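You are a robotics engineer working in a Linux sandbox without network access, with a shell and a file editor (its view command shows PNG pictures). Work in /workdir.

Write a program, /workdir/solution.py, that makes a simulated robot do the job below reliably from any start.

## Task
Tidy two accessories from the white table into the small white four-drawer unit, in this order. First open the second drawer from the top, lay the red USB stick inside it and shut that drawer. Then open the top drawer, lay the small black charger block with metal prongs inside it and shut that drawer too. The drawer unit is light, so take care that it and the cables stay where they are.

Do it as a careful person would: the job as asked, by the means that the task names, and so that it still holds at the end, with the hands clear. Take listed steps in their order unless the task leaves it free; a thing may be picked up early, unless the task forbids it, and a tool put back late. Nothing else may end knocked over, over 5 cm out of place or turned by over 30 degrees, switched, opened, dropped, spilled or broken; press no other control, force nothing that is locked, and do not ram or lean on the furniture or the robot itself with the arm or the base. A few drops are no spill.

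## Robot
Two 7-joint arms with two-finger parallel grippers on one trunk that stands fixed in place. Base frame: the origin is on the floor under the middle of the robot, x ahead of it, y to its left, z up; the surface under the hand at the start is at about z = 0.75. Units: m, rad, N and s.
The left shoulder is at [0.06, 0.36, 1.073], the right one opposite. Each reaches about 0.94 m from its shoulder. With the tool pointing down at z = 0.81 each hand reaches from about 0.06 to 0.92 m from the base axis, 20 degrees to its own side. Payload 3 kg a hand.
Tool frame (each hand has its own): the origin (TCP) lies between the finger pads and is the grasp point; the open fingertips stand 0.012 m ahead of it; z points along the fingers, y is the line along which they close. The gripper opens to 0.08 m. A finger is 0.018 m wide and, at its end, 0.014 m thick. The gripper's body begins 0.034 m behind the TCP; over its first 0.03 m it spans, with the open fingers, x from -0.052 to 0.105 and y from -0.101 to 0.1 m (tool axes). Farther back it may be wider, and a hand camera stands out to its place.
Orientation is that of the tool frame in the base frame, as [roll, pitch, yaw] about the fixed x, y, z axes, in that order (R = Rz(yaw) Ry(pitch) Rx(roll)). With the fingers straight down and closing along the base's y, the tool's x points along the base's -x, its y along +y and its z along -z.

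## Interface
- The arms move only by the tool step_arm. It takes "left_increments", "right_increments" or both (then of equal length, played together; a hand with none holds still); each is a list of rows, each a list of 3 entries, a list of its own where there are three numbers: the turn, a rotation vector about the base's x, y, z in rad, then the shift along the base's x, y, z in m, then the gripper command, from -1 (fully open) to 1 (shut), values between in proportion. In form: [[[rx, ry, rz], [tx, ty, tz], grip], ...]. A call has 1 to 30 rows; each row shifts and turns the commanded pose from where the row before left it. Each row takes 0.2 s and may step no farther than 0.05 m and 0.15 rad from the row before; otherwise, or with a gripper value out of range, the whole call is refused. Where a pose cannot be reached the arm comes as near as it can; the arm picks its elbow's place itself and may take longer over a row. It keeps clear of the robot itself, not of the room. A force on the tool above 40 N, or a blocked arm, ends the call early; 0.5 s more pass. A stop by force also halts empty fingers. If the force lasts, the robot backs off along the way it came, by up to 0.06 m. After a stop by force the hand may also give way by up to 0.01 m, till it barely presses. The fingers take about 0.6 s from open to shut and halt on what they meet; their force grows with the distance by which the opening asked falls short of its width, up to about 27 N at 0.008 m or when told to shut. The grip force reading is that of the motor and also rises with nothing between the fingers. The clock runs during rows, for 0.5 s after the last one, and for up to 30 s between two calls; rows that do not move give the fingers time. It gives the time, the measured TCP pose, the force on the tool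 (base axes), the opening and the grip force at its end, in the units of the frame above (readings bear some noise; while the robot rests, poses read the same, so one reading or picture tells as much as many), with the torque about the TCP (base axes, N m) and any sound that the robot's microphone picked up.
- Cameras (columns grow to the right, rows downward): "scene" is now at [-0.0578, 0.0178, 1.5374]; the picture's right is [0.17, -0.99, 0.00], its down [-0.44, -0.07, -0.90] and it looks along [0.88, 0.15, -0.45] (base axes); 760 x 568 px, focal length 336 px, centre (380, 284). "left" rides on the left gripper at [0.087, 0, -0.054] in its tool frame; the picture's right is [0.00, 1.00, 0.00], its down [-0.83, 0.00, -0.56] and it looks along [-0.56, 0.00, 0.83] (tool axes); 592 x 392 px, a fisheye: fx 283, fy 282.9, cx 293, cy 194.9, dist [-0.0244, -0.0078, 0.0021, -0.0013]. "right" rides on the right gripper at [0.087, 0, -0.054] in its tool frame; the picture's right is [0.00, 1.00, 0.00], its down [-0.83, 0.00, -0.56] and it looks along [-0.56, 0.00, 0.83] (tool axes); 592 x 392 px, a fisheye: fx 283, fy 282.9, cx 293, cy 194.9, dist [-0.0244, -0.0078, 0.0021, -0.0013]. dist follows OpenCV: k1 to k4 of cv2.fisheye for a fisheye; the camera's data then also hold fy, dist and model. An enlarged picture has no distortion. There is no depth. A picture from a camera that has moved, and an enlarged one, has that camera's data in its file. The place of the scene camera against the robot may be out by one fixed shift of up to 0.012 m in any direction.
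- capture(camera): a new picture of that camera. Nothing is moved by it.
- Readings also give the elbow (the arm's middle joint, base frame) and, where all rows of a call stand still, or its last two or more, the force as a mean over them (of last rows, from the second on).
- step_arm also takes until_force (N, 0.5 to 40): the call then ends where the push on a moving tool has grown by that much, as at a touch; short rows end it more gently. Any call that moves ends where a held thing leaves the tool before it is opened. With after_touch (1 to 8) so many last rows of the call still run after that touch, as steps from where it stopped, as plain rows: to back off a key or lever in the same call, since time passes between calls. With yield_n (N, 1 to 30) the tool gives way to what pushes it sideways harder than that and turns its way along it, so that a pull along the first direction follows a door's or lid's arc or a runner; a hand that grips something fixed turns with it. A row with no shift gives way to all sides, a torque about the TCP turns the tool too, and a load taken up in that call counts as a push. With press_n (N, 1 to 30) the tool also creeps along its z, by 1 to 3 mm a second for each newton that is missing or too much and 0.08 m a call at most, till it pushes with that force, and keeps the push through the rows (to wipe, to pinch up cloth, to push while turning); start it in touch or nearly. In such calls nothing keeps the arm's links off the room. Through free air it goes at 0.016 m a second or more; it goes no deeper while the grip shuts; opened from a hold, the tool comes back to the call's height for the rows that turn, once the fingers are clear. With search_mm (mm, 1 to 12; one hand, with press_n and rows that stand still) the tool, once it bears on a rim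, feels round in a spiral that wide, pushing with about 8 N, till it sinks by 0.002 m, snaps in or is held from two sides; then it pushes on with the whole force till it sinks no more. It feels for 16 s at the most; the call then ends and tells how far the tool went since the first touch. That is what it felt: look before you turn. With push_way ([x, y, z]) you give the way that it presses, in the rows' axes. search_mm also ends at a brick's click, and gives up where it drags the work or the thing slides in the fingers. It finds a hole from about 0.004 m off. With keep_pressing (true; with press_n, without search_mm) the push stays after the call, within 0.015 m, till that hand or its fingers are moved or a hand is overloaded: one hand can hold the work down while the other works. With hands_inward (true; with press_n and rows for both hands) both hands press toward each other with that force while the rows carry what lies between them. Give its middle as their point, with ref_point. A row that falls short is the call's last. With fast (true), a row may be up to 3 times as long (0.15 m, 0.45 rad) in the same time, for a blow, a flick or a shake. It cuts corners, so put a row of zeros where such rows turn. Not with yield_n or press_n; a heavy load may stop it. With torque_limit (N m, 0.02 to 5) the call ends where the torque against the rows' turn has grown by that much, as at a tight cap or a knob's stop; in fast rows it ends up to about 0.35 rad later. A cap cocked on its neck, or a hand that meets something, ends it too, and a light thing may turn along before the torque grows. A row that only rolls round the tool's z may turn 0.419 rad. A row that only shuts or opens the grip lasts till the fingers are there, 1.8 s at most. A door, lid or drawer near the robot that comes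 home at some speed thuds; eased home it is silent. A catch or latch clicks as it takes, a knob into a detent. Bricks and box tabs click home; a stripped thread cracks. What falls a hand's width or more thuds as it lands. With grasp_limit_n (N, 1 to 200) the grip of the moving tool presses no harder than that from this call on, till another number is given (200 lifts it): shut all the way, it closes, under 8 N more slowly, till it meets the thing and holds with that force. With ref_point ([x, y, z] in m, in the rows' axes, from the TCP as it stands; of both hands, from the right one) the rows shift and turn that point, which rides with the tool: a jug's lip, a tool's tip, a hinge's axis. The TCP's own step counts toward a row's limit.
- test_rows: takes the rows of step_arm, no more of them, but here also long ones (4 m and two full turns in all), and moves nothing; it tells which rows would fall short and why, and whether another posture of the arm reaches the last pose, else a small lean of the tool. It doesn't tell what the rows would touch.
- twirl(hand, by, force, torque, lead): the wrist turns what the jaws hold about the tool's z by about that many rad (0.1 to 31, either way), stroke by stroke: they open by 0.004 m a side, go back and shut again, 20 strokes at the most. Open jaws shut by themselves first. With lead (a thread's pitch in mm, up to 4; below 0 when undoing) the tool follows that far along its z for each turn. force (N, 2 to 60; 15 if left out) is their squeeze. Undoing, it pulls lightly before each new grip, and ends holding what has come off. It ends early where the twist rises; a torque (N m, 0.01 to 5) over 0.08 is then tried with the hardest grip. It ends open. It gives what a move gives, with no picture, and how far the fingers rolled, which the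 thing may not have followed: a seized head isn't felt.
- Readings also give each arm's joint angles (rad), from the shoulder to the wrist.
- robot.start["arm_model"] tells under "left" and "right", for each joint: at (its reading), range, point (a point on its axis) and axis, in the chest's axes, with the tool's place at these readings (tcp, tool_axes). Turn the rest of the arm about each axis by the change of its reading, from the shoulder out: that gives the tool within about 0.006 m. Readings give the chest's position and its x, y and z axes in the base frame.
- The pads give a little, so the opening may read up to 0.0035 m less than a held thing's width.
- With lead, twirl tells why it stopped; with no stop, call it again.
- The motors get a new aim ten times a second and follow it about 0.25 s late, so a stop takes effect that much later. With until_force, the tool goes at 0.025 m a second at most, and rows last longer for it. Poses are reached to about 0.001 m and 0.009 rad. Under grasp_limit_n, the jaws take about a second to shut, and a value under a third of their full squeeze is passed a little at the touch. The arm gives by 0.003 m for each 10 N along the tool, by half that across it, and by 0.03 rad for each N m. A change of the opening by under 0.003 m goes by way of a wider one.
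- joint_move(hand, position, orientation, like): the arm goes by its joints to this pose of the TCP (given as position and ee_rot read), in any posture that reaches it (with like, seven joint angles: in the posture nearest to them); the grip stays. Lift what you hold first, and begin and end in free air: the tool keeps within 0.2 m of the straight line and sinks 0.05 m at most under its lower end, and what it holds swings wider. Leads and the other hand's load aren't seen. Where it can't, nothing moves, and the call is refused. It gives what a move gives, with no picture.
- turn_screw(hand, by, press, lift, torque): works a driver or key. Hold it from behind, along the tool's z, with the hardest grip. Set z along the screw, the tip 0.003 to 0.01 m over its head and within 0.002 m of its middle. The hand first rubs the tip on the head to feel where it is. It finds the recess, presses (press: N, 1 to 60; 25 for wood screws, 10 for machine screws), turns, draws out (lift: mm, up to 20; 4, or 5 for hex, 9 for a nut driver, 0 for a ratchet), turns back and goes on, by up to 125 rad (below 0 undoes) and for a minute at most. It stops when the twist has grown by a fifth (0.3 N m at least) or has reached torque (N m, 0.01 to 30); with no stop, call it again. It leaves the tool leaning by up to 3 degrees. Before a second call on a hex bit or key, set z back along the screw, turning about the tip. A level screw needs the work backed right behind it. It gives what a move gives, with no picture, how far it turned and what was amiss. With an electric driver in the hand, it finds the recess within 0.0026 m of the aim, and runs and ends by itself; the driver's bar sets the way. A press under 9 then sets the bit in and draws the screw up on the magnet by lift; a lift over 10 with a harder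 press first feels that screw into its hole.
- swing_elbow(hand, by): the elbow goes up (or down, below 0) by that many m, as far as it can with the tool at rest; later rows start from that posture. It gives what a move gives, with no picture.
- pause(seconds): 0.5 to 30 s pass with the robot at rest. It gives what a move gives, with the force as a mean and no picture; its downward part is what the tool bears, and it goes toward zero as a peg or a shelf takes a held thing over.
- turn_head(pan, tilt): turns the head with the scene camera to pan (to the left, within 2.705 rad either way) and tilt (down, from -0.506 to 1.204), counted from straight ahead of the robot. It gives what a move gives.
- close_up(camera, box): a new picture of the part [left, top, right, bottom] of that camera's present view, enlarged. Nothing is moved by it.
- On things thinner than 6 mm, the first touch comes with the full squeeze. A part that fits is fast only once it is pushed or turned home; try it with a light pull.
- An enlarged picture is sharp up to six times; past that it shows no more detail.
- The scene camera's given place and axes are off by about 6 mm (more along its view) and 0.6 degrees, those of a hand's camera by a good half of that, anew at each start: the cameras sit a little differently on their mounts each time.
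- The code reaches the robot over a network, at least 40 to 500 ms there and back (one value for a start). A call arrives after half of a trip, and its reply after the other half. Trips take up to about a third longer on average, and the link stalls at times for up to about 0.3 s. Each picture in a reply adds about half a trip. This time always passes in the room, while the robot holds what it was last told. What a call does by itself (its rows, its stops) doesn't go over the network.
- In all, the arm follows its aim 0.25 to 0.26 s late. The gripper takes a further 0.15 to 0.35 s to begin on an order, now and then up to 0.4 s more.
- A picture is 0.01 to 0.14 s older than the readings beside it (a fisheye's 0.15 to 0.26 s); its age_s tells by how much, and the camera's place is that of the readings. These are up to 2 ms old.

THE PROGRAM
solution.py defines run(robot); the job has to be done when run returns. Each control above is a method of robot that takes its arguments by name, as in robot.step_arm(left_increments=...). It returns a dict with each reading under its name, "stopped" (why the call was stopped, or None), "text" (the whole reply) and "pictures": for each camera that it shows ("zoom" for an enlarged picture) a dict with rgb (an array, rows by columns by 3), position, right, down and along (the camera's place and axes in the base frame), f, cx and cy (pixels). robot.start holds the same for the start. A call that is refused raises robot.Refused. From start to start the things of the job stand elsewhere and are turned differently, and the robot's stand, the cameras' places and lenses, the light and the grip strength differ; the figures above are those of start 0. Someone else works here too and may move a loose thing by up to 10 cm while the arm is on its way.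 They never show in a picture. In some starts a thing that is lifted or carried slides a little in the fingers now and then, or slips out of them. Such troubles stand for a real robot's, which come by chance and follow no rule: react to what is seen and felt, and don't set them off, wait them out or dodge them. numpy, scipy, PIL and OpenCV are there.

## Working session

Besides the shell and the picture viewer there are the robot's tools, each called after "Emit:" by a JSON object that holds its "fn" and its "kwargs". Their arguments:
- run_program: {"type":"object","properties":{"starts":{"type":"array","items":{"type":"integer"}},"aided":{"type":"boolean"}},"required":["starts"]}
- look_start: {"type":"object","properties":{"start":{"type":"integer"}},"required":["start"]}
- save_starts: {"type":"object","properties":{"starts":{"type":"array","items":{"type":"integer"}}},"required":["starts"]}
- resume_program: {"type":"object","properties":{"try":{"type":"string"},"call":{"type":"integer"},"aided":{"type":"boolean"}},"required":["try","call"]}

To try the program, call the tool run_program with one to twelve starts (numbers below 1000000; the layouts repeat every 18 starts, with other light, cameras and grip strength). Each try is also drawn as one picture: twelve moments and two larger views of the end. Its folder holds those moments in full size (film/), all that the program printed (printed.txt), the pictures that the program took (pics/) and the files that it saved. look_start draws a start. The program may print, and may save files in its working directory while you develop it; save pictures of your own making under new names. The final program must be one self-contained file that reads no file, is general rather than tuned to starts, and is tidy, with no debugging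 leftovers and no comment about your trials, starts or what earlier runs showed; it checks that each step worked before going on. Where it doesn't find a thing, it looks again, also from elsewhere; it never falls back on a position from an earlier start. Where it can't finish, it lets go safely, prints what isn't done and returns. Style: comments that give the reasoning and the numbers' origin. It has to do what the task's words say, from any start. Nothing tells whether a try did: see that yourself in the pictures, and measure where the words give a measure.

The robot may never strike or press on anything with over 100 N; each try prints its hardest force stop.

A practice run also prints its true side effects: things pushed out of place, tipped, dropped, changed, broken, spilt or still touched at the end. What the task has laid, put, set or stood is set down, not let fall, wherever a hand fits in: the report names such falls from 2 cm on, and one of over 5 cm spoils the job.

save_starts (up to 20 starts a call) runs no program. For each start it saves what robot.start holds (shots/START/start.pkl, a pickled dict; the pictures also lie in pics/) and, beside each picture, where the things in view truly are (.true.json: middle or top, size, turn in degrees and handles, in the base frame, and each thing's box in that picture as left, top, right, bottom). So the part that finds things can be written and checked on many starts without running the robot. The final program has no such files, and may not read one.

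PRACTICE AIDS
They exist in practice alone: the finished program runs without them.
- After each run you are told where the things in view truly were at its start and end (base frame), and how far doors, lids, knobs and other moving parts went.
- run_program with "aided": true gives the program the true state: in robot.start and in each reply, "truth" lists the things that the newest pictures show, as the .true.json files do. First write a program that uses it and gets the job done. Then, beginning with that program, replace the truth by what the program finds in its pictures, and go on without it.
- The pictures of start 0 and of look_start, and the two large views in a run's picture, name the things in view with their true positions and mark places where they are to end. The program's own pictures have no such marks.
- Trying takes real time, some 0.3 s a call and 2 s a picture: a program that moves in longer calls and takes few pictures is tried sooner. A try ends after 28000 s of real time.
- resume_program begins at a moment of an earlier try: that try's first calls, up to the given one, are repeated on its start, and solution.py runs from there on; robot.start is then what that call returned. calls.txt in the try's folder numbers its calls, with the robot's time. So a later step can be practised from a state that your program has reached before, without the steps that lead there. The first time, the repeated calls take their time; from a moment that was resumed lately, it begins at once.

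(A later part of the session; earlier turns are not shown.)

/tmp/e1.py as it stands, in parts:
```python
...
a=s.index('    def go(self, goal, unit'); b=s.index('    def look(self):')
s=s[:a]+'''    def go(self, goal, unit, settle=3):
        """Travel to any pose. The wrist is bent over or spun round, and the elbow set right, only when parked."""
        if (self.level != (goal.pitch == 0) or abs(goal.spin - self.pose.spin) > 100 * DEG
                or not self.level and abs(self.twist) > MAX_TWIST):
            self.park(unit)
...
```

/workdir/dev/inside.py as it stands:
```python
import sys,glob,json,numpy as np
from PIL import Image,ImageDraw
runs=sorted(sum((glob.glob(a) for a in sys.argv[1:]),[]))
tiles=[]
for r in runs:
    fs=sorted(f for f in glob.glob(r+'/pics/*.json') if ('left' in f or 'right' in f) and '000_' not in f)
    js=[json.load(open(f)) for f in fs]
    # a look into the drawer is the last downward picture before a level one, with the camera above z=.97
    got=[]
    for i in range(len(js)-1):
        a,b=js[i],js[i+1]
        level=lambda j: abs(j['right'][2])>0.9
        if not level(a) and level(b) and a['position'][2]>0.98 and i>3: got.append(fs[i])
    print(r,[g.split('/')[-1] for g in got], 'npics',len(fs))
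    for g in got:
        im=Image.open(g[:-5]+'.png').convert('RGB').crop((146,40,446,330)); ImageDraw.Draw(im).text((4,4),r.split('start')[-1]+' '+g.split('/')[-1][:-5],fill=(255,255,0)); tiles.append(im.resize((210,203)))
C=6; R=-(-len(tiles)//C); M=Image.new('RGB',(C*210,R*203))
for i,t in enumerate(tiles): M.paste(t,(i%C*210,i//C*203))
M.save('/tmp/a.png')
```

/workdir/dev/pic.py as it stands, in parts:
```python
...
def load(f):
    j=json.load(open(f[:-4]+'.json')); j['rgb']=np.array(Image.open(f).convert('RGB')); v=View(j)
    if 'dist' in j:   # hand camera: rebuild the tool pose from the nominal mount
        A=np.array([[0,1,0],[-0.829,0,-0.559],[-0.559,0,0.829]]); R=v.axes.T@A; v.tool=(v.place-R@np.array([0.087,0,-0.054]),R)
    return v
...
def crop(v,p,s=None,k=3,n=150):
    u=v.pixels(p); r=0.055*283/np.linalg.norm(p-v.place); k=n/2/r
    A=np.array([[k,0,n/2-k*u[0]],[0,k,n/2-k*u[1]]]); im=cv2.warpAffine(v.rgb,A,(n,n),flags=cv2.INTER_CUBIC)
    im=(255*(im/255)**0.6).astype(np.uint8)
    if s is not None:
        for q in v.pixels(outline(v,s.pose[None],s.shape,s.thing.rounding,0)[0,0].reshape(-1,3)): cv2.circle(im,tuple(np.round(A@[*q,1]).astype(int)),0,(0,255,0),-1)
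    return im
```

Emit:
{"fn": "run_program", "kwargs": {"starts": [212,213,214,215,216,217,218,219,220,221,222,223], "aided": false}}

```text
start 212: the program ran to its end; ended at 348 s after 136 calls; force stops 0; side effects: none; picture: runs/029_start212/film.png
truly, at the start (base frame, m): second mini drawer middle [0.932, 0.143, 0.874], slid to 0.0 (shut 0.0, open 0.15); usb stick middle [0.95, -0.213, 0.754], turned 118.0 degrees; top mini drawer middle [0.932, 0.143, 0.927], slid to 0.0 (shut 0.0, open 0.15); plug charger middle [0.75, 0.27, 0.762], turned -90.0 degrees; thin white cable usb-c plug middle [0.527, 0.208, 0.753], turned 4.0 degrees; grey cable usb-a plug middle [0.566, 0.171, 0.754], turned -89.0 degrees; beige cable middle [0.644, -0.184, 0.753]; thin white cable middle [0.56, 0.157, 0.752]; thick white cable usb-a plug middle [0.669, -0.181, 0.754], turned -88.0 degrees; thick white cable middle [0.704, -0.166, 0.754]; beige cable usb-a plug middle [0.553, -0.112, 0.754], turned 132.0 degrees; beige cable usb-c plug middle [0.627, -0.097, 0.753], turned -104.0 degrees; ivory cable usb-a plug middle [0.689, -0.102, 0.754], turned -106.0 degrees; ivory cable usb-c plug middle [0.631, 0.149, 0.753], turned 27.0 degrees; thick white cable usb-c plug middle [0.647, -0.07, 0.753], turned -42.0 degrees; grey cable middle [0.539, 0.029, 0.753]
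truly, at the end (base frame, m): second mini drawer middle [0.929, 0.144, 0.874], slid to 0.0 (shut 0.0, open 0.15); usb stick middle [0.886, 0.131, 0.869], turned -164.0 degrees; drawer top [0.925, 0.144, 0.865], turned -90.0 degrees; top mini drawer middle [0.928, 0.144, 0.927], slid to 0.0016 (shut 0.0, open 0.15); plug charger middle [0.912, 0.139, 0.929], turned -7.0 degrees; drawer top [0.923, 0.144, 0.917], turned -90.0 degrees; mini drawer unit middle [0.948, 0.144, 0.864], turned -90.0 degrees; thick white cable usb-a plug middle [0.669, -0.181, 0.754], turned -88.0 degrees; beige cable middle [0.644, -0.184, 0.753]; thin white cable usb-a plug middle [0.711, 0.175, 0.754], turned 177.0 degrees; thick white cable middle [0.704, -0.166, 0.754]; ivory cable usb-c plug middle [0.631, 0.149, 0.753], turned 27.0 degrees; grey cable usb-a plug middle [0.566, 0.171, 0.754], turned -89.0 degrees; thin white cable usb-c plug middle [0.527, 0.208, 0.753], turned 4.0 degrees; third mini drawer middle [0.929, 0.144, 0.822], slid to 0.0003 (shut 0.0, open 0.15); thin white cable middle [0.56, 0.157, 0.752]
truly, parts that move: second mini drawer slides from 0 (shut) to 150 (open) mm: 0 at the start, 0 to 138.7 on the way, 0 at the end; top mini drawer slides from 0 (shut) to 150 (open) mm: 0 at the start, 0 to 138.6 on the way, 1.6 at the end; third mini drawer slides from 0 (shut) to 150 (open) mm: 0 at the start, 0 to 0.3 on the way, 0.3 at the end; bottom mini drawer slides from 0 (shut) to 150 (open) mm: 0 at the start, 0 to 1 on the way, 1 at the end; station power switch turns from -12 (shut) to 12 (open) degrees: -12 at the start, -12 to -12 on the way, -12 at the end
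The USB stick is in the second drawer, the charger in the top one, and both are shut.

start 213: the program ran to its end; ended at 380 s after 135 calls; force stops 0; side effects: none; picture: runs/029_start213/film.png
truly, at the start (base frame, m): second mini drawer middle [0.982, 0.093, 0.874], slid to 0.0 (shut 0.0, open 0.15); usb stick middle [0.949, -0.29, 0.754], turned -111.0 degrees; top mini drawer middle [0.982, 0.093, 0.927], slid to 0.0 (shut 0.0, open 0.15); plug charger middle [0.8, 0.22, 0.762], turned -90.0 degrees; beige cable usb-a plug middle [0.603, -0.162, 0.754], turned 132.0 degrees; beige cable middle [0.694, -0.234, 0.753]; beige cable usb-c plug middle [0.677, -0.147, 0.753], turned -104.0 degrees; thick white cable usb-a plug middle [0.719, -0.231, 0.754], turned -88.0 degrees; thin white cable usb-c plug middle [0.577, 0.158, 0.753], turned 4.0 degrees; thick white cable usb-c plug middle [0.697, -0.12, 0.753], turned -42.0 degrees; grey cable usb-a plug middle [0.616, 0.121, 0.754], turned -89.0 degrees; ivory cable usb-a plug middle [0.739, -0.152, 0.754], turned -106.0 degrees; thick white cable middle [0.754, -0.216, 0.754]; thin white cable middle [0.61, 0.107, 0.752]; ivory cable middle [0.651, -0.053, 0.752]; grey cable middle [0.589, -0.021, 0.753]
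truly, at the end (base frame, m): second mini drawer middle [0.98, 0.094, 0.874], slid to 0.0 (shut 0.0, open 0.15); usb stick middle [0.942, 0.083, 0.869], turned -169.0 degrees; drawer top [0.976, 0.094, 0.865], turned -90.0 degrees; top mini drawer middle [0.98, 0.094, 0.927], slid to -0.0 (shut 0.0, open 0.15); plug charger middle [0.959, 0.089, 0.929], turned 0.0 degrees; beige cable middle [0.694, -0.234, 0.753]; thick white cable usb-a plug middle [0.719, -0.231, 0.754], turned -88.0 degrees; thick white cable middle [0.754, -0.216, 0.754]; ivory cable usb-a plug middle [0.739, -0.152, 0.754], turned -106.0 degrees; beige cable usb-c plug middle [0.677, -0.147, 0.753], turned -104.0 degrees; beige cable usb-a plug middle [0.603, -0.162, 0.754], turned 132.0 degrees; thin white cable usb-c plug middle [0.577, 0.158, 0.753], turned 4.0 degrees; thick white cable usb-c plug middle [0.697, -0.12, 0.753], turned -42.0 degrees; thin white cable usb-a plug middle [0.761, 0.125, 0.754], turned 177.0 degrees; grey cable usb-a plug middle [0.616, 0.121, 0.754], turned -89.0 degrees; ivory cable usb-c plug middle [0.681, 0.099, 0.753], turned 27.0 degrees
truly, parts that move: second mini drawer slides from 0 (shut) to 150 (open) mm: 0 at the start, 0 to 140.2 on the way, 0 at the end; top mini drawer slides from 0 (shut) to 150 (open) mm: 0 at the start, 0 to 137.8 on the way, -0 at the end; third mini drawer slides from 0 (shut) to 150 (open) mm: 0 at the start, 0 to 0.1 on the way, 0.1 at the end; bottom mini drawer slides from 0 (shut) to 150 (open) mm: 0 at the start, 0 to 0.2 on the way, 0.2 at the end; station power switch turns from -12 (shut) to 12 (open) degrees: -12 at the start, -12 to -12 on the way, -12 at the end
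The USB stick is in the second drawer, the charger in the top one, and both are shut.

start 214: the program ran to its end; ended at 365 s after 135 calls; force stops 0; side effects: none; picture: runs/029_start214/film.png
truly, at the start (base frame, m): second mini drawer middle [0.932, 0.143, 0.874], slid to 0.0 (shut 0.0, open 0.15); usb stick middle [0.942, -0.303, 0.754], turned 93.0 degrees; top mini drawer middle [0.932, 0.143, 0.927], slid to 0.0 (shut 0.0, open 0.15); plug charger middle [0.75, 0.27, 0.762], turned -90.0 degrees; beige cable middle [0.644, -0.184, 0.753]; beige cable usb-a plug middle [0.553, -0.112, 0.754], turned 132.0 degrees; thick white cable usb-a plug middle [0.669, -0.181, 0.754], turned -88.0 degrees; beige cable usb-c plug middle [0.627, -0.097, 0.753], turned -104.0 degrees; thick white cable middle [0.704, -0.166, 0.754]; ivory cable usb-a plug middle [0.689, -0.102, 0.754], turned -106.0 degrees; thick white cable usb-c plug middle [0.647, -0.07, 0.753], turned -42.0 degrees; ivory cable middle [0.602, -0.003, 0.752]; thin white cable usb-c plug middle [0.527, 0.208, 0.753], turned 4.0 degrees; grey cable middle [0.539, 0.029, 0.753]; grey cable usb-a plug middle [0.566, 0.171, 0.754], turned -89.0 degrees; thin white cable middle [0.56, 0.157, 0.752]
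truly, at the end (base frame, m): second mini drawer middle [0.931, 0.143, 0.874], slid to 0.0 (shut 0.0, open 0.15); usb stick middle [0.907, 0.135, 0.869], turned -4.0 degrees; top mini drawer middle [0.931, 0.143, 0.927], slid to 0.0005 (shut 0.0, open 0.15); plug charger middle [0.916, 0.137, 0.929], turned -8.0 degrees; mini drawer unit middle [0.95, 0.143, 0.864], turned -90.0 degrees; thick white cable usb-a plug middle [0.669, -0.181, 0.754], turned -88.0 degrees; thin white cable usb-a plug middle [0.711, 0.175, 0.754], turned 177.0 degrees; beige cable middle [0.644, -0.184, 0.753]; thick white cable middle [0.704, -0.166, 0.754]; ivory cable usb-c plug middle [0.631, 0.149, 0.753], turned 27.0 degrees; grey cable usb-a plug middle [0.566, 0.171, 0.754], turned -89.0 degrees; thin white cable usb-c plug middle [0.527, 0.208, 0.753], turned 4.0 degrees; third mini drawer middle [0.931, 0.143, 0.822], slid to 0.0 (shut 0.0, open 0.15); thin white cable middle [0.56, 0.157, 0.752]; ivory cable usb-a plug middle [0.689, -0.102, 0.754], turned -106.0 degrees; black phone middle [0.694, -0.631, 0.754], turned 82.0 degrees
truly, parts that move: second mini drawer slides from 0 (shut) to 150 (open) mm: 0 at the start, 0 to 139.9 on the way, 0 at the end; top mini drawer slides from 0 (shut) to 150 (open) mm: 0 at the start, 0 to 140 on the way, 0.5 at the end; third mini drawer slides from 0 (shut) to 150 (open) mm: 0 at the start, 0 to 0 on the way, 0 at the end; bottom mini drawer slides from 0 (shut) to 150 (open) mm: 0 at the start, 0 to 0.2 on the way, 0.2 at the end; station power switch turns from -12 (shut) to 12 (open) degrees: -12 at the start, -12 to -12 on the way, -12 at the end
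The USB stick is in the second drawer, the charger in the top one, and both are shut.

start 215: the program ran to its end; ended at 339 s after 134 calls; force stops 0; side effects: none; picture: runs/029_start215/film.png
truly, at the start (base frame, m): second mini drawer middle [0.982, -0.007, 0.874], slid to 0.0 (shut 0.0, open 0.15); usb stick middle [0.896, -0.182, 0.754], turned -111.0 degrees; top mini drawer middle [0.982, -0.007, 0.927], slid to 0.0 (shut 0.0, open 0.15); plug charger middle [0.8, 0.12, 0.762], turned -90.0 degrees; beige cable usb-a plug middle [0.603, -0.262, 0.754], turned 132.0 degrees; thin white cable usb-c plug middle [0.577, 0.058, 0.753], turned 4.0 degrees; grey cable middle [0.589, -0.121, 0.753]
truly, at the end (base frame, m): second mini drawer middle [0.982, -0.006, 0.874], slid to 0.0 (shut 0.0, open 0.15); usb stick middle [0.941, -0.018, 0.869], turned -165.0 degrees; top mini drawer middle [0.982, -0.006, 0.927], slid to -0.0 (shut 0.0, open 0.15); plug charger middle [0.967, -0.008, 0.929], turned -22.0 degrees; drawer top [0.978, -0.006, 0.917], turned -91.0 degrees; beige cable middle [0.694, -0.334, 0.753]; thick white cable usb-a plug middle [0.719, -0.331, 0.754], turned -88.0 degrees; thick white cable middle [0.754, -0.316, 0.754]; ivory cable usb-a plug middle [0.739, -0.252, 0.754], turned -106.0 degrees; beige cable usb-c plug middle [0.677, -0.247, 0.753], turned -104.0 degrees; beige cable usb-a plug middle [0.603, -0.262, 0.754], turned 132.0 degrees; thick white cable usb-c plug middle [0.697, -0.22, 0.753], turned -42.0 degrees; ivory cable middle [0.651, -0.153, 0.752]; grey cable middle [0.589, -0.121, 0.753]
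truly, parts that move: second mini drawer slides from 0 (shut) to 150 (open) mm: 0 at the start, 0 to 139.9 on the way, 0 at the end; top mini drawer slides from 0 (shut) to 150 (open) mm: 0 at the start, 0 to 139 on the way, -0 at the end; third mini drawer slides from 0 (shut) to 150 (open) mm: 0 at the start, 0 to 0 on the way, 0 at the end; bottom mini drawer slides from 0 (shut) to 150 (open) mm: 0 at the start, 0 to 0 on the way, 0 at the end
The USB stick is in the second drawer, the charger in the top one, and both are shut.

start 216: the program ran to its end; ended at 372 s after 134 calls; force stops 0; side effects: none; picture: runs/029_start216/film.png
truly, at the start (base frame, m): second mini drawer middle [0.982, -0.057, 0.874], slid to 0.0 (shut 0.0, open 0.15); usb stick middle [0.901, -0.208, 0.754], turned 137.0 degrees; top mini drawer middle [0.982, -0.057, 0.927], slid to 0.0 (shut 0.0, open 0.15); plug charger middle [0.8, 0.07, 0.762], turned -90.0 degrees; drawer top [0.978, -0.057, 0.917], turned -90.0 degrees; beige cable usb-a plug middle [0.603, -0.312, 0.754], turned 132.0 degrees; beige cable usb-c plug middle [0.677, -0.297, 0.753], turned -104.0 degrees; thick white cable usb-c plug middle [0.697, -0.27, 0.753], turned -42.0 degrees; ivory cable middle [0.651, -0.203, 0.752]; beige cable middle [0.694, -0.384, 0.753]; grey cable middle [0.589, -0.171, 0.753]; ivory cable usb-a plug middle [0.739, -0.302, 0.754], turned -106.0 degrees; thin white cable usb-c plug middle [0.577, 0.008, 0.753], turned 4.0 degrees; thick white cable usb-a plug middle [0.719, -0.381, 0.754], turned -88.0 degrees
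truly, at the end (base frame, m): second mini drawer middle [0.98, -0.057, 0.874], slid to 0.0 (shut 0.0, open 0.15); drawer top [0.976, -0.057, 0.865], turned -90.0 degrees; top mini drawer middle [0.98, -0.057, 0.927], slid to 0.0002 (shut 0.0, open 0.15); plug charger middle [0.968, -0.059, 0.929], turned -17.0 degrees; drawer top [0.976, -0.057, 0.917], turned -90.0 degrees; thick white cable usb-a plug middle [0.719, -0.381, 0.754], turned -88.0 degrees; beige cable middle [0.694, -0.384, 0.753]; thick white cable middle [0.753, -0.366, 0.754]; ivory cable usb-a plug middle [0.739, -0.302, 0.754], turned -106.0 degrees; beige cable usb-c plug middle [0.677, -0.297, 0.753], turned -104.0 degrees; thick white cable usb-c plug middle [0.697, -0.27, 0.753], turned -42.0 degrees; beige cable usb-a plug middle [0.603, -0.312, 0.754], turned 132.0 degrees; ivory cable middle [0.651, -0.203, 0.752]; grey cable middle [0.589, -0.171, 0.753]; grey cable usb-c plug middle [0.727, -0.121, 0.753], turned 131.0 degrees
truly, parts that move: second mini drawer slides from 0 (shut) to 150 (open) mm: 0 at the start, 0 to 139.7 on the way, 0 at the end; top mini drawer slides from 0 (shut) to 150 (open) mm: 0 at the start, 0 to 140 on the way, 0.2 at the end; third mini drawer slides from 0 (shut) to 150 (open) mm: 0 at the start, 0 to 0 on the way, 0 at the end; bottom mini drawer slides from 0 (shut) to 150 (open) mm: 0 at the start, 0 to 0 on the way, 0 at the end
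The USB stick is in the second drawer, the charger in the top one, and both are shut.

start 217: the program ran to its end; ended at 378 s after 147 calls; force stops 0; side effects: none; picture: runs/029_start217/film.png
truly, at the start (base frame, m): second mini drawer middle [0.982, -0.007, 0.874], slid to 0.0 (shut 0.0, open 0.15); usb stick middle [0.887, -0.143, 0.754], turned -27.0 degrees; top mini drawer middle [0.982, -0.007, 0.927], slid to 0.0 (shut 0.0, open 0.15); plug charger middle [0.8, 0.12, 0.762], turned -90.0 degrees; beige cable usb-a plug middle [0.603, -0.262, 0.754], turned 132.0 degrees; grey cable middle [0.589, -0.121, 0.753]; ivory cable middle [0.651, -0.153, 0.752]; beige cable usb-c plug middle [0.677, -0.247, 0.753], turned -104.0 degrees; thick white cable usb-c plug middle [0.697, -0.22, 0.753], turned -42.0 degrees; beige cable middle [0.694, -0.334, 0.753]; ivory cable usb-a plug middle [0.739, -0.252, 0.754], turned -106.0 degrees; thick white cable usb-a plug middle [0.719, -0.331, 0.754], turned -88.0 degrees
truly, at the end (base frame, m): second mini drawer middle [0.979, -0.007, 0.874], slid to 0.0 (shut 0.0, open 0.15); drawer top [0.975, -0.007, 0.865], turned -90.0 degrees; top mini drawer middle [0.979, -0.007, 0.927], slid to -0.0 (shut 0.0, open 0.15); plug charger middle [0.966, -0.011, 0.929], turned -25.0 degrees; drawer top [0.975, -0.007, 0.917], turned -90.0 degrees; beige cable middle [0.694, -0.334, 0.753]; thick white cable usb-a plug middle [0.719, -0.331, 0.754], turned -88.0 degrees; thick white cable middle [0.754, -0.316, 0.754]; ivory cable usb-a plug middle [0.739, -0.252, 0.754], turned -106.0 degrees; beige cable usb-c plug middle [0.677, -0.247, 0.753], turned -104.0 degrees; beige cable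 usb-a plug middle [0.603, -0.262, 0.754], turned 132.0 degrees; thick white cable usb-c plug middle [0.697, -0.22, 0.753], turned -42.0 degrees; ivory cable middle [0.651, -0.153, 0.752]; grey cable middle [0.589, -0.121, 0.753]
truly, parts that move: second mini drawer slides from 0 (shut) to 150 (open) mm: 0 at the start, 0 to 139.3 on the way, 0 at the end; top mini drawer slides from 0 (shut) to 150 (open) mm: 0 at the start, 0 to 135.9 on the way, -0 at the end; third mini drawer slides from 0 (shut) to 150 (open) mm: 0 at the start, 0 to 0 on the way, 0 at the end; bottom mini drawer slides from 0 (shut) to 150 (open) mm: 0 at the start, 0 to 0.1 on the way, 0 at the end
The USB stick is in the second drawer, the charger in the top one, and both are shut.

start 218: the program ran to its end; ended at 339 s after 135 calls; force stops 0; side effects: none; picture: runs/029_start218/film.png
truly, at the start (base frame, m): second mini drawer middle [0.932, 0.043, 0.874], slid to 0.0 (shut 0.0, open 0.15); usb stick middle [0.954, -0.257, 0.754], turned 72.0 degrees; top mini drawer middle [0.932, 0.043, 0.927], slid to 0.0 (shut 0.0, open 0.15); plug charger middle [0.75, 0.17, 0.762], turned -90.0 degrees; beige cable usb-c plug middle [0.627, -0.197, 0.753], turned -104.0 degrees; thick white cable usb-c plug middle [0.647, -0.17, 0.753], turned -42.0 degrees; ivory cable usb-a plug middle [0.689, -0.202, 0.754], turned -106.0 degrees; thick white cable usb-a plug middle [0.669, -0.281, 0.754], turned -88.0 degrees; beige cable middle [0.644, -0.284, 0.753]; thick white cable middle [0.704, -0.266, 0.754]; beige cable usb-a plug middle [0.553, -0.212, 0.754], turned 132.0 degrees; ivory cable middle [0.601, -0.103, 0.752]; grey cable middle [0.539, -0.071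, 0.753]; grey cable usb-c plug middle [0.677, -0.021, 0.753], turned 131.0 degrees; thin white cable usb-c plug middle [0.527, 0.108, 0.753], turned 4.0 degrees
truly, at the end (base frame, m): second mini drawer middle [0.93, 0.043, 0.874], slid to 0.0 (shut 0.0, open 0.15); usb stick middle [0.907, 0.035, 0.869], turned 30.0 degrees; drawer top [0.926, 0.043, 0.865], turned -90.0 degrees; top mini drawer middle [0.929, 0.043, 0.927], slid to 0.0009 (shut 0.0, open 0.15); plug charger middle [0.913, 0.034, 0.929], turned -24.0 degrees; drawer top [0.925, 0.043, 0.917], turned -90.0 degrees; thick white cable usb-a plug middle [0.669, -0.281, 0.754], turned -88.0 degrees; thick white cable middle [0.704, -0.266, 0.754]; beige cable middle [0.644, -0.284, 0.753]; ivory cable usb-a plug middle [0.689, -0.202, 0.754], turned -106.0 degrees; beige cable usb-c plug middle [0.627, -0.197, 0.753], turned -104.0 degrees; thick white cable usb-c plug middle [0.647, -0.17, 0.753], turned -42.0 degrees; beige cable usb-a plug middle [0.553, -0.212, 0.754], turned 132.0 degrees; mini drawer unit middle [0.949, 0.043, 0.864], turned -90.0 degrees
truly, parts that move: second mini drawer slides from 0 (shut) to 150 (open) mm: 0 at the start, 0 to 137.4 on the way, 0 at the end; top mini drawer slides from 0 (shut) to 150 (open) mm: 0 at the start, 0 to 138.1 on the way, 0.9 at the end; third mini drawer slides from 0 (shut) to 150 (open) mm: 0 at the start, 0 to 0.1 on the way, 0.1 at the end; bottom mini drawer slides from 0 (shut) to 150 (open) mm: 0 at the start, 0 to 0.2 on the way, 0.2 at the end
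The USB stick is in the second drawer, the charger in the top one, and both are shut.

start 219: the program ran to its end; ended at 406 s after 156 calls; force stops 0; side effects: none; picture: runs/029_start219/film.png
truly, at the start (base frame, m): second mini drawer middle [0.982, -0.006, 0.874], slid to 0.0 (shut 0.0, open 0.15); usb stick middle [0.898, -0.354, 0.754], turned 55.0 degrees; top mini drawer middle [0.982, -0.006, 0.927], slid to 0.0 (shut 0.0, open 0.15); plug charger middle [0.8, 0.12, 0.762], turned -90.0 degrees; beige cable usb-a plug middle [0.603, -0.262, 0.754], turned 132.0 degrees; beige cable usb-c plug middle [0.677, -0.247, 0.753], turned -104.0 degrees; grey cable middle [0.589, -0.121, 0.753]; ivory cable middle [0.652, -0.152, 0.752]; thick white cable usb-c plug middle [0.697, -0.22, 0.753], turned -42.0 degrees; beige cable middle [0.694, -0.334, 0.753]; thick white cable usb-a plug middle [0.719, -0.331, 0.754], turned -88.0 degrees; ivory cable usb-a plug middle [0.739, -0.252, 0.754], turned -106.0 degrees; thick white cable middle [0.754, -0.316, 0.754]
truly, at the end (base frame, m): second mini drawer middle [0.981, -0.007, 0.874], slid to 0.0 (shut 0.0, open 0.15); usb stick middle [0.956, -0.017, 0.869], turned 15.0 degrees; top mini drawer middle [0.981, -0.007, 0.927], slid to -0.0 (shut 0.0, open 0.15); plug charger middle [0.966, -0.011, 0.929], turned -28.0 degrees; drawer top [0.977, -0.007, 0.917], turned -90.0 degrees; beige cable middle [0.694, -0.334, 0.753]; thick white cable usb-a plug middle [0.719, -0.331, 0.754], turned -88.0 degrees; thick white cable middle [0.754, -0.316, 0.754]; ivory cable usb-a plug middle [0.739, -0.252, 0.754], turned -106.0 degrees; beige cable usb-c plug middle [0.677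, -0.247, 0.753], turned -104.0 degrees; beige cable usb-a plug middle [0.603, -0.262, 0.754], turned 132.0 degrees; thick white cable usb-c plug middle [0.697, -0.22, 0.753], turned -42.0 degrees; ivory cable middle [0.652, -0.152, 0.752]; grey cable middle [0.589, -0.121, 0.753]
truly, parts that move: second mini drawer slides from 0 (shut) to 150 (open) mm: 0 at the start, 0 to 138.2 on the way, 0 at the end; top mini drawer slides from 0 (shut) to 150 (open) mm: 0 at the start, 0 to 136.9 on the way, -0 at the end; third mini drawer slides from 0 (shut) to 150 (open) mm: 0 at the start, 0 to 0 on the way, 0 at the end; bottom mini drawer slides from 0 (shut) to 150 (open) mm: 0 at the start, 0 to 0 on the way, 0 at the end
The USB stick is in the second drawer, the charger in the top one, and both are shut.

start 220: the program ran to its end; ended at 341 s after 135 calls; force stops 0; side effects: none; picture: runs/029_start220/film.png
truly, at the start (base frame, m): second mini drawer middle [0.932, 0.043, 0.874], slid to 0.0 (shut 0.0, open 0.15); usb stick middle [0.95, -0.271, 0.754], turned 63.0 degrees; drawer top [0.928, 0.043, 0.865], turned -90.0 degrees; top mini drawer middle [0.932, 0.043, 0.927], slid to 0.0 (shut 0.0, open 0.15); plug charger middle [0.75, 0.17, 0.762], turned -90.0 degrees; thin white cable usb-c plug middle [0.527, 0.108, 0.753], turned 4.0 degrees; grey cable usb-a plug middle [0.566, 0.071, 0.754], turned -89.0 degrees; thin white cable middle [0.56, 0.057, 0.752]; beige cable usb-a plug middle [0.553, -0.212, 0.754], turned 132.0 degrees; beige cable usb-c plug middle [0.627, -0.197, 0.753], turned -104.0 degrees; thick white cable usb-c plug middle [0.647, -0.17, 0.753], turned -42.0 degrees; ivory cable usb-c plug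 middle [0.631, 0.049, 0.753], turned 27.0 degrees; beige cable middle [0.644, -0.284, 0.753]; ivory cable middle [0.601, -0.103, 0.752]; ivory cable usb-a plug middle [0.689, -0.202, 0.754], turned -106.0 degrees; thick white cable usb-a plug middle [0.669, -0.281, 0.754], turned -88.0 degrees
truly, at the end (base frame, m): second mini drawer middle [0.929, 0.044, 0.874], slid to 0.0001 (shut 0.0, open 0.15); usb stick middle [0.907, 0.036, 0.869], turned 19.0 degrees; drawer top [0.925, 0.044, 0.865], turned -90.0 degrees; top mini drawer middle [0.929, 0.044, 0.927], slid to -0.0 (shut 0.0, open 0.15); plug charger middle [0.912, 0.034, 0.929], turned -24.0 degrees; thick white cable usb-a plug middle [0.669, -0.281, 0.754], turned -88.0 degrees; thick white cable middle [0.704, -0.266, 0.754]; beige cable middle [0.644, -0.284, 0.753]; ivory cable usb-a plug middle [0.689, -0.202, 0.754], turned -106.0 degrees; beige cable usb-c plug middle [0.627, -0.197, 0.753], turned -104.0 degrees; thick white cable usb-c plug middle [0.647, -0.17, 0.753], turned -42.0 degrees; beige cable usb-a plug middle [0.553, -0.212, 0.754], turned 132.0 degrees; mini drawer unit middle [0.948, 0.044, 0.864], turned -90.0 degrees
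truly, parts that move: second mini drawer slides from 0 (shut) to 150 (open) mm: 0 at the start, 0 to 140.8 on the way, 0.1 at the end; top mini drawer slides from 0 (shut) to 150 (open) mm: 0 at the start, 0 to 137.8 on the way, -0 at the end; third mini drawer slides from 0 (shut) to 150 (open) mm: 0 at the start, 0 to 0 on the way, 0 at the end; bottom mini drawer slides from 0 (shut) to 150 (open) mm: 0 at the start, 0 to 0.2 on the way, 0.2 at the end
The USB stick is in the second drawer, the charger in the top one, and both are shut.

start 221: the program ran to its end; ended at 339 s after 121 calls; force stops 0; side effects: none; picture: runs/029_start221/film.png
truly, at the start (base frame, m): second mini drawer middle [0.932, 0.043, 0.874], slid to 0.0 (shut 0.0, open 0.15); usb stick middle [0.906, -0.356, 0.754], turned 7.0 degrees; top mini drawer middle [0.932, 0.043, 0.927], slid to 0.0 (shut 0.0, open 0.15); plug charger middle [0.75, 0.17, 0.762], turned -90.0 degrees; thin white cable usb-c plug middle [0.527, 0.108, 0.753], turned 4.0 degrees; grey cable usb-a plug middle [0.566, 0.071, 0.754], turned -89.0 degrees; thin white cable middle [0.56, 0.057, 0.752]; ivory cable usb-c plug middle [0.631, 0.049, 0.753], turned 27.0 degrees; thin white cable usb-a plug middle [0.711, 0.075, 0.754], turned 177.0 degrees; beige cable usb-a plug middle [0.553, -0.212, 0.754], turned 132.0 degrees; grey cable middle [0.539, -0.071, 0.753]; ivory cable middle [0.601, -0.103, 0.752]; beige cable usb-c plug middle [0.627, -0.197, 0.753], turned -104.0 degrees; thick white cable usb-c plug middle [0.647, -0.17, 0.753], turned -42.0 degrees; grey cable usb-c plug middle [0.677, -0.021, 0.753], turned 131.0 degrees
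truly, at the end (base frame, m): second mini drawer middle [0.933, 0.044, 0.874], slid to 0.0 (shut 0.0, open 0.15); usb stick middle [0.911, 0.037, 0.869], turned 30.0 degrees; top mini drawer middle [0.933, 0.044, 0.927], slid to -0.0 (shut 0.0, open 0.15); plug charger middle [0.92, 0.033, 0.929], turned -25.0 degrees; drawer top [0.929, 0.044, 0.917], turned -90.0 degrees; thick white cable usb-a plug middle [0.669, -0.281, 0.754], turned -88.0 degrees; thick white cable middle [0.704, -0.266, 0.754]; beige cable middle [0.644, -0.284, 0.753]; ivory cable usb-a plug middle [0.689, -0.202, 0.754], turned -106.0 degrees; beige cable usb-c plug middle [0.627, -0.197, 0.753], turned -104.0 degrees; thick white cable usb-c plug middle [0.647, -0.17, 0.753], turned -42.0 degrees; beige cable usb-a plug middle [0.553, -0.212, 0.754], turned 132.0 degrees; mini drawer unit middle [0.952, 0.044, 0.864], turned -90.0 degrees
truly, parts that move: second mini drawer slides from 0 (shut) to 150 (open) mm: 0 at the start, 0 to 139.5 on the way, 0 at the end; top mini drawer slides from 0 (shut) to 150 (open) mm: 0 at the start, 0 to 139.6 on the way, -0 at the end; third mini drawer slides from 0 (shut) to 150 (open) mm: 0 at the start, 0 to 0 on the way, 0 at the end; bottom mini drawer slides from 0 (shut) to 150 (open) mm: 0 at the start, 0 to 0.1 on the way, 0.1 at the end; station power switch turns from -12 (shut) to 12 (open) degrees: -12 at the start, -12 to -12 on the way, -12 at the end
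The USB stick is in the second drawer, the charger in the top one, and both are shut.

start 222: the program ran to its end; ended at 362 s after 135 calls; force stops 0; side effects: none; picture: runs/029_start222/film.png
truly, at the start (base frame, m): second mini drawer middle [0.982, -0.007, 0.874], slid to 0.0 (shut 0.0, open 0.15); usb stick middle [0.959, -0.293, 0.754], turned 135.0 degrees; top mini drawer middle [0.982, -0.007, 0.927], slid to 0.0 (shut 0.0, open 0.15); plug charger middle [0.8, 0.12, 0.762], turned -90.0 degrees; beige cable usb-a plug middle [0.603, -0.262, 0.754], turned 132.0 degrees; beige cable usb-c plug middle [0.677, -0.247, 0.753], turned -104.0 degrees; thick white cable usb-c plug middle [0.697, -0.22, 0.753], turned -42.0 degrees; ivory cable middle [0.651, -0.153, 0.752]; ivory cable usb-a plug middle [0.739, -0.252, 0.754], turned -106.0 degrees; beige cable middle [0.694, -0.334, 0.753]; grey cable middle [0.589, -0.121, 0.753]; thick white cable usb-a plug middle [0.719, -0.331, 0.754], turned -88.0 degrees; thick white cable middle [0.754, -0.316, 0.754]; grey cable usb-c plug middle [0.727, -0.071, 0.753], turned 131.0 degrees; ivory cable usb-c plug middle [0.681, -0.001, 0.753], turned 27.0 degrees; thin white cable middle [0.61, 0.007, 0.752]
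truly, at the end (base frame, m): second mini drawer middle [0.98, -0.008, 0.874], slid to 0.0001 (shut 0.0, open 0.15); drawer top [0.976, -0.007, 0.865], turned -90.0 degrees; top mini drawer middle [0.981, -0.008, 0.927], slid to -0.0 (shut 0.0, open 0.15); plug charger middle [0.963, -0.007, 0.929], turned -24.0 degrees; drawer top [0.976, -0.007, 0.917], turned -90.0 degrees; beige cable middle [0.694, -0.334, 0.753]; thick white cable usb-a plug middle [0.719, -0.331, 0.754], turned -88.0 degrees; thick white cable middle [0.754, -0.316, 0.754]; ivory cable usb-a plug middle [0.739, -0.252, 0.754], turned -106.0 degrees; beige cable usb-c plug middle [0.677, -0.247, 0.753], turned -104.0 degrees; beige cable usb-a plug middle [0.603, -0.262, 0.754], turned 132.0 degrees; thick white cable usb-c plug middle [0.697, -0.22, 0.753], turned -42.0 degrees; ivory cable middle [0.651, -0.153, 0.752]; grey cable middle [0.589, -0.121, 0.753]
truly, parts that move: second mini drawer slides from 0 (shut) to 150 (open) mm: 0 at the start, 0 to 137.1 on the way, 0.1 at the end; top mini drawer slides from 0 (shut) to 150 (open) mm: 0 at the start, 0 to 139.5 on the way, -0 at the end; third mini drawer slides from 0 (shut) to 150 (open) mm: 0 at the start, 0 to 0 on the way, -0 at the end; bottom mini drawer slides from 0 (shut) to 150 (open) mm: 0 at the start, 0 to 0 on the way, -0 at the end
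The USB stick is in the second drawer, the charger in the top one, and both are shut.

start 223: the program ran to its end; ended at 418 s after 164 calls; force stops 0; side effects: none; picture: runs/029_start223/film.png
truly, at the start (base frame, m): second mini drawer middle [0.982, -0.007, 0.874], slid to 0.0 (shut 0.0, open 0.15); usb stick middle [0.927, -0.243, 0.754], turned 20.0 degrees; top mini drawer middle [0.982, -0.007, 0.927], slid to 0.0 (shut 0.0, open 0.15); plug charger middle [0.8, 0.12, 0.762], turned -90.0 degrees; beige cable usb-a plug middle [0.603, -0.262, 0.754], turned 132.0 degrees; beige cable usb-c plug middle [0.677, -0.247, 0.753], turned -104.0 degrees; beige cable middle [0.694, -0.334, 0.753]; thick white cable usb-a plug middle [0.719, -0.331, 0.754], turned -88.0 degrees; thick white cable usb-c plug middle [0.697, -0.22, 0.753], turned -42.0 degrees; ivory cable usb-a plug middle [0.739, -0.252, 0.754], turned -106.0 degrees; thick white cable middle [0.754, -0.316, 0.754]; ivory cable middle [0.651, -0.153, 0.752]; grey cable middle [0.589, -0.121, 0.753]
truly, at the end (base frame, m): second mini drawer middle [0.981, -0.007, 0.874], slid to 0.0 (shut 0.0, open 0.15); drawer top [0.977, -0.007, 0.865], turned -90.0 degrees; top mini drawer middle [0.98, -0.007, 0.927], slid to 0.0012 (shut 0.0, open 0.15); plug charger middle [0.964, -0.007, 0.929], turned -27.0 degrees; drawer top [0.976, -0.007, 0.917], turned -90.0 degrees; beige cable middle [0.694, -0.334, 0.753]; thick white cable usb-a plug middle [0.719, -0.331, 0.754], turned -88.0 degrees; thick white cable middle [0.754, -0.316, 0.754]; ivory cable usb-a plug middle [0.739, -0.252, 0.754], turned -106.0 degrees; beige cable usb-c plug middle [0.677, -0.247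, 0.753], turned -104.0 degrees; beige cable usb-a plug middle [0.603, -0.262, 0.754], turned 132.0 degrees; thick white cable usb-c plug middle [0.697, -0.22, 0.753], turned -42.0 degrees; ivory cable middle [0.651, -0.153, 0.752]; grey cable middle [0.589, -0.121, 0.753]
truly, parts that move: second mini drawer slides from 0 (shut) to 150 (open) mm: 0 at the start, 0 to 137.9 on the way, 0 at the end; top mini drawer slides from 0 (shut) to 150 (open) mm: 0 at the start, 0 to 140.7 on the way, 1.2 at the end; third mini drawer slides from 0 (shut) to 150 (open) mm: 0 at the start, 0 to 0 on the way, 0 at the end; bottom mini drawer slides from 0 (shut) to 150 (open) mm: 0 at the start, 0 to 0 on the way, 0 at the end
The USB stick is in the second drawer, the charger in the top one, and both are shut.
```

```bash
cd /workdir; python3 dev/inside.py 'runs/029_*' >/dev/null; python3 - <<'E'
import glob,json,numpy as np
for r in sorted(glob.glob('runs/023_*')+glob.glob('runs/029_*')):
    calls=[l.split() for l in open(r+'/calls.txt')]
    js=[(f,json.load(open(f))) for f in sorted(glob.glob(r+'/pics/*.json')) if '000_' not in f and 'zoom' not in f]
    out=[];k=0;n=0
    for c in calls:
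        if c[3]=='capture':
            f,j=js[k];k+=1
            tag='H' if 'scene' in f else 'D' if abs(j['right'][2])>0.9 else f"{f.split('_')[-1][0]}{j['position'][2]*100:.0f}"
            out.append(f"{n} {tag}@{c[0]}" if len(calls)>136 and tag not in 'HD' else f"{n} {tag}");n=0
        elif c[3] in('step_arm','joint_move'): n+=1
    print(r[-3:],len(calls),' '.join(out) if len(calls)>136 or r[-3:] in('200','201','212') else '')
E
```

```text
200 135 2 H 1 l104 1 H 1 r88 4 r94 8 r88 3 D 8 D 3 r88 1 r85 15 r100 3 D 8 D 2 H 1 l88 3 D 8 D 3 l88 1 l86 14 l105 3 D 8 D 1 D
201 121 2 H 1 r104 1 H 1 r89 3 D 8 D 3 r88 1 r83 15 r100 3 D 8 D 2 H 1 l88 3 D 8 D 3 l88 1 l87 14 l105 3 D 8 D 1 D
202 144 2 H 1 l103@7 1 H 1 r88@14 4 r94@19 8 r89@28 3 D 8 D 3 r88@45 1 r82@47 15 r100@63 3 D 8 D 2 H 1 l88@83 3 D 8 D 3 l88@100 1 l86@102 6 l88@109 1 l86@111 14 l105@126 3 D 8 D 1 D
203 121 
204 135 
205 134 
206 135 
207 138 2 H 1 r104@7 1 H 1 r89@13 4 r93@18 8 r88@27 3 D 8 D 3 r88@44 1 r85@46 15 r100@62 3 D 8 D 2 H 1 l88@82 3 D 8 D 3 l89@99 1 l88@101 1 l88@103 1 l86@105 14 l105@120 3 D 8 D 1 D
208 134 
209 149 2 H 1 r103@7 1 H 1 r88@13 4 r93@18 8 r88@27 3 D 8 D 3 r88@44 1 r84@46 15 r100@62 3 D 8 D 2 H 1 l88@82 3 D 8 D 3 l88@99 1 l89@101 1 l88@103 1 l88@105 8 l88@114 1 l87@116 14 l105@131 3 D 8 D 1 D
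210 121 
211 156 2 H 1 r104@7 1 H 1 r88@14 3 D 8 D 3 r88@31 1 r82@33 15 r100@49 3 D 8 D 2 H 1 l88@69 3 D 8 D 3 l88@86 1 l87@88 1 l88@90 4 l95@95 3 l88@99 4 l95@104 8 l88@113 3 D 3 l88@121 1 l87@123 14 l105@138 3 D 8 D 1 D
212 136 2 H 1 l106 1 H 1 r88 1 r88 4 r94 8 r89 3 D 8 D 3 r89 1 r83 15 r100 3 D 8 D 2 H 1 l88 3 D 8 D 3 l88 1 l85 14 l105 3 D 8 D 1 D
213 135 
214 135 
215 134 
216 134 
217 147 2 H 1 r104@7 1 H 1 r88@13 4 r93@18 8 r88@27 3 D 8 D 3 r88@44 1 r84@46 15 r100@62 3 D 8 D 2 H 1 l88@82 3 D 8 D 8 D 3 l88@108 1 l88@110 1 l88@112 1 l87@114 14 l105@129 3 D 8 D 1 D
218 135 
219 156 2 H 1 r104@7 1 H 1 r88@14 3 D 8 D 3 r88@31 1 r82@33 15 r100@49 3 D 8 D 2 H 1 l88@69 3 D 8 D 3 l88@86 1 l87@88 1 l88@90 4 l95@95 3 l88@99 4 l95@104 8 l88@113 3 D 3 l88@121 1 l87@123 14 l105@138 3 D 8 D 1 D
220 135 
221 121 
222 135 
223 164 2 H 1 r104@7 1 H 1 r89@14 4 r94@19 3 r88@23 4 r93@28 8 r88@37 3 D 8 D 3 r88@54 1 r84@56 15 r100@72 3 D 8 D 2 H 1 l88@92 3 D 8 D 3 l88@109 1 l87@111 7 l105@119 1 l109@121 1 l109@123 1 l88@125 1 l88@127 1 l88@129 1 l87@131 14 l105@146 3 D 8 D 1 D
```

View /tmp/a.png

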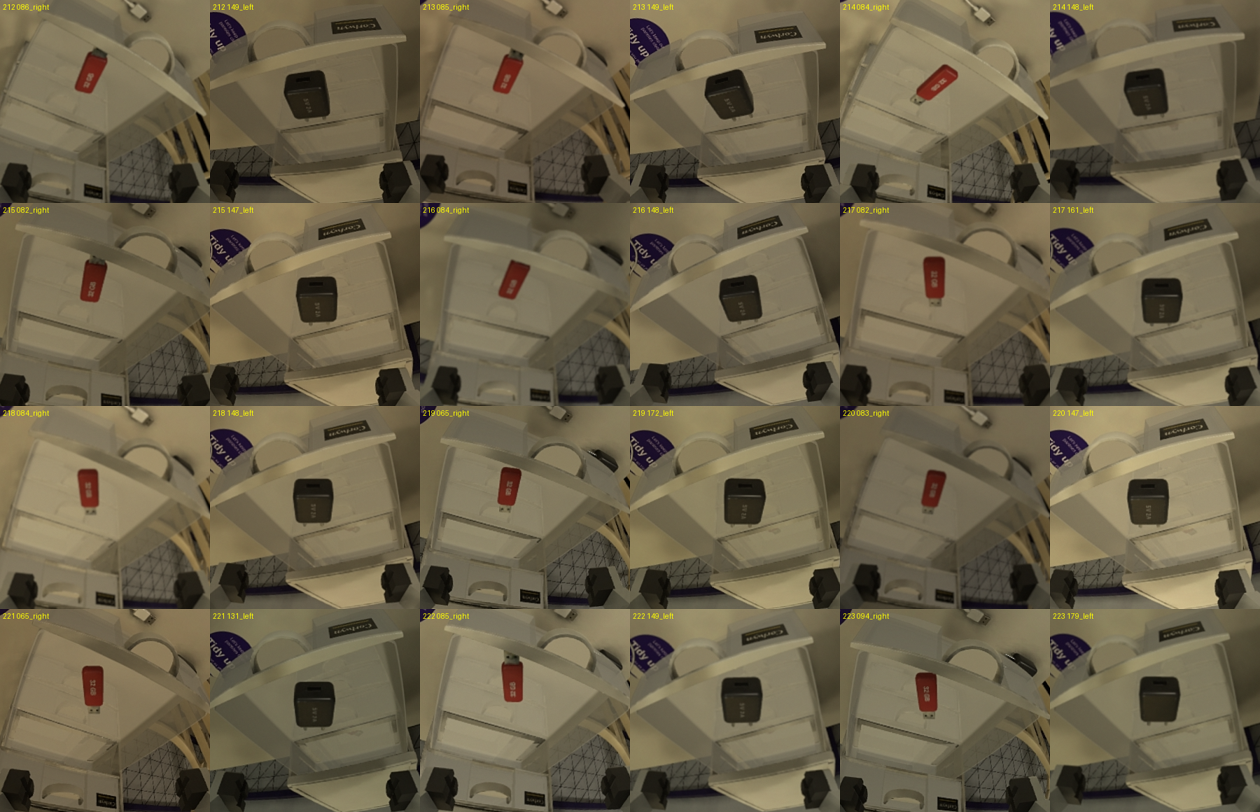

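```bash
cd /workdir; cat > solution.py <<'E'
def run(robot):
    o = robot.start
    print({k: o.get(k) for k in ('clock', 'stopped', 'left_position', 'left_width', 'right_position', 'right_width')})
    print([l for l in o['text'].split('\n') if 'heard' in l])
    print([(t['name'], t.get('centre'), t.get('yaw'), t.get('tilt'), t.get('now')) for t in o.get('truth', []) if 'charger' in t['name'] or 'top mini' in t['name']])
E
python3 - <<'E'
import glob,json
from PIL import Image,ImageDraw
want={'023_start202':(100,102,109,111),'023_start209':(99,101,103,105,114,116),'029_start223':(109,111,125,127,129,131),'029_start217':(86,95,104,108,110,112)}
M=Image.new('RGB',(6*222,4*200))
for row,(r,cs) in enumerate(want.items()):
    calls=[int(l.split()[0]) for l in open(f'runs/{r}/calls.txt') if 'capture' in l]
    fs=[f for f in sorted(glob.glob(f'runs/{r}/pics/*.png')) if '000_' not in f and 'zoom' not in f]
    for col,c in enumerate(cs):
        im=Image.open(fs[calls.index(c)]).convert('RGB').crop((96,16,496,376)).resize((222,200)); ImageDraw.Draw(im).text((3,3),f'{r[-3:]} call {c}',fill=(255,255,0)); M.paste(im,(col*222,row*200))
M.save('/tmp/a.png')
E
```

```text
(no output)
```

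Emit:
{"fn": "resume_program", "kwargs": {"try": "023_start202", "call": 107, "aided": true}}

```text
start 202: the program ran to its end; ended at 286 s after 0 calls; force stops 0; side effects: none; picture: runs/030_start202/film.png
truly, at the start (base frame, m): second mini drawer middle [0.932, 0.043, 0.874], slid to 0.0 (shut 0.0, open 0.15); usb stick middle [0.95, -0.271, 0.754], turned 63.0 degrees; top mini drawer middle [0.932, 0.043, 0.927], slid to 0.0 (shut 0.0, open 0.15); plug charger middle [0.75, 0.17, 0.762], turned -90.0 degrees; ivory cable usb-a plug middle [0.689, -0.202, 0.754], turned -106.0 degrees; thick white cable usb-c plug middle [0.647, -0.17, 0.753], turned -42.0 degrees; beige cable usb-c plug middle [0.627, -0.197, 0.753], turned -104.0 degrees; thick white cable middle [0.704, -0.266, 0.754]; thick white cable usb-a plug middle [0.669, -0.281, 0.754], turned -88.0 degrees; beige cable middle [0.644, -0.284, 0.753]; beige cable usb-a plug middle [0.553, -0.212, 0.754], turned 132.0 degrees; thin white cable usb-c plug middle [0.527, 0.108, 0.753], turned 4.0 degrees; ivory cable middle [0.601, -0.103, 0.752]; grey cable usb-a plug middle [0.566, 0.071, 0.754], turned -89.0 degrees; thin white cable middle [0.56, 0.057, 0.752]; grey cable usb-c plug middle [0.677, -0.021, 0.753], turned 131.0 degrees
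truly, at the end (base frame, m): second mini drawer middle [0.929, 0.043, 0.874], slid to 0.0 (shut 0.0, open 0.15); usb stick middle [0.905, 0.037, 0.869], turned 9.0 degrees; top mini drawer middle [0.791, 0.045, 0.927], slid to 0.1376 (shut 0.0, open 0.15); plug charger middle [0.741, 0.162, 0.762], turned -84.0 degrees; drawer top [0.787, 0.045, 0.917], turned -90.0 degrees; thin white cable usb-a plug middle [0.711, 0.075, 0.754], turned 177.0 degrees; ivory cable usb-c plug middle [0.631, 0.049, 0.753], turned 27.0 degrees; grey cable usb-a plug middle [0.566, 0.071, 0.754], turned -89.0 degrees; grey cable usb-c plug middle [0.677, -0.021, 0.753], turned 131.0 degrees; third mini drawer middle [0.929, 0.043, 0.822], slid to 0.0 (shut 0.0, open 0.15); bottom mini drawer middle [0.929, 0.043, 0.769], slid to 0.0002 (shut 0.0, open 0.15); thin white cable middle [0.56, 0.057, 0.752]; thin white cable usb-c plug middle [0.527, 0.108, 0.753], turned 4.0 degrees; mini drawer unit middle [0.948, 0.043, 0.864], turned -90.0 degrees; ivory cable middle [0.601, -0.103, 0.752]; grey cable middle [0.539, -0.071, 0.753]
truly, parts that move: second mini drawer slides from 0 (shut) to 150 (open) mm: 0 at the start, 0 to 137.4 on the way, 0 at the end; top mini drawer slides from 0 (shut) to 150 (open) mm: 0 at the start, 0 to 137.6 on the way, 137.6 at the end; third mini drawer slides from 0 (shut) to 150 (open) mm: 0 at the start, 0 to 0 on the way, 0 at the end; bottom mini drawer slides from 0 (shut) to 150 (open) mm: 0 at the start, 0 to 0.2 on the way, 0.2 at the end
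{'clock': 285.6, 'stopped': 'stopped in row 6 (left hand): the held thing left the tool; the commanded pose is now the measured one', 'left_position': [0.7491, 0.1787, 0.7972], 'left_width': 0.009, 'right_position': [0.7001, -0.3601, 1.1116], 'right_width': 0.0796}
[]
[('top mini drawer', [0.791, 0.045, 0.927], None, None, 0.1376), ('plug charger', [0.741, 0.162, 0.762], -84.0, 0, None)]
```

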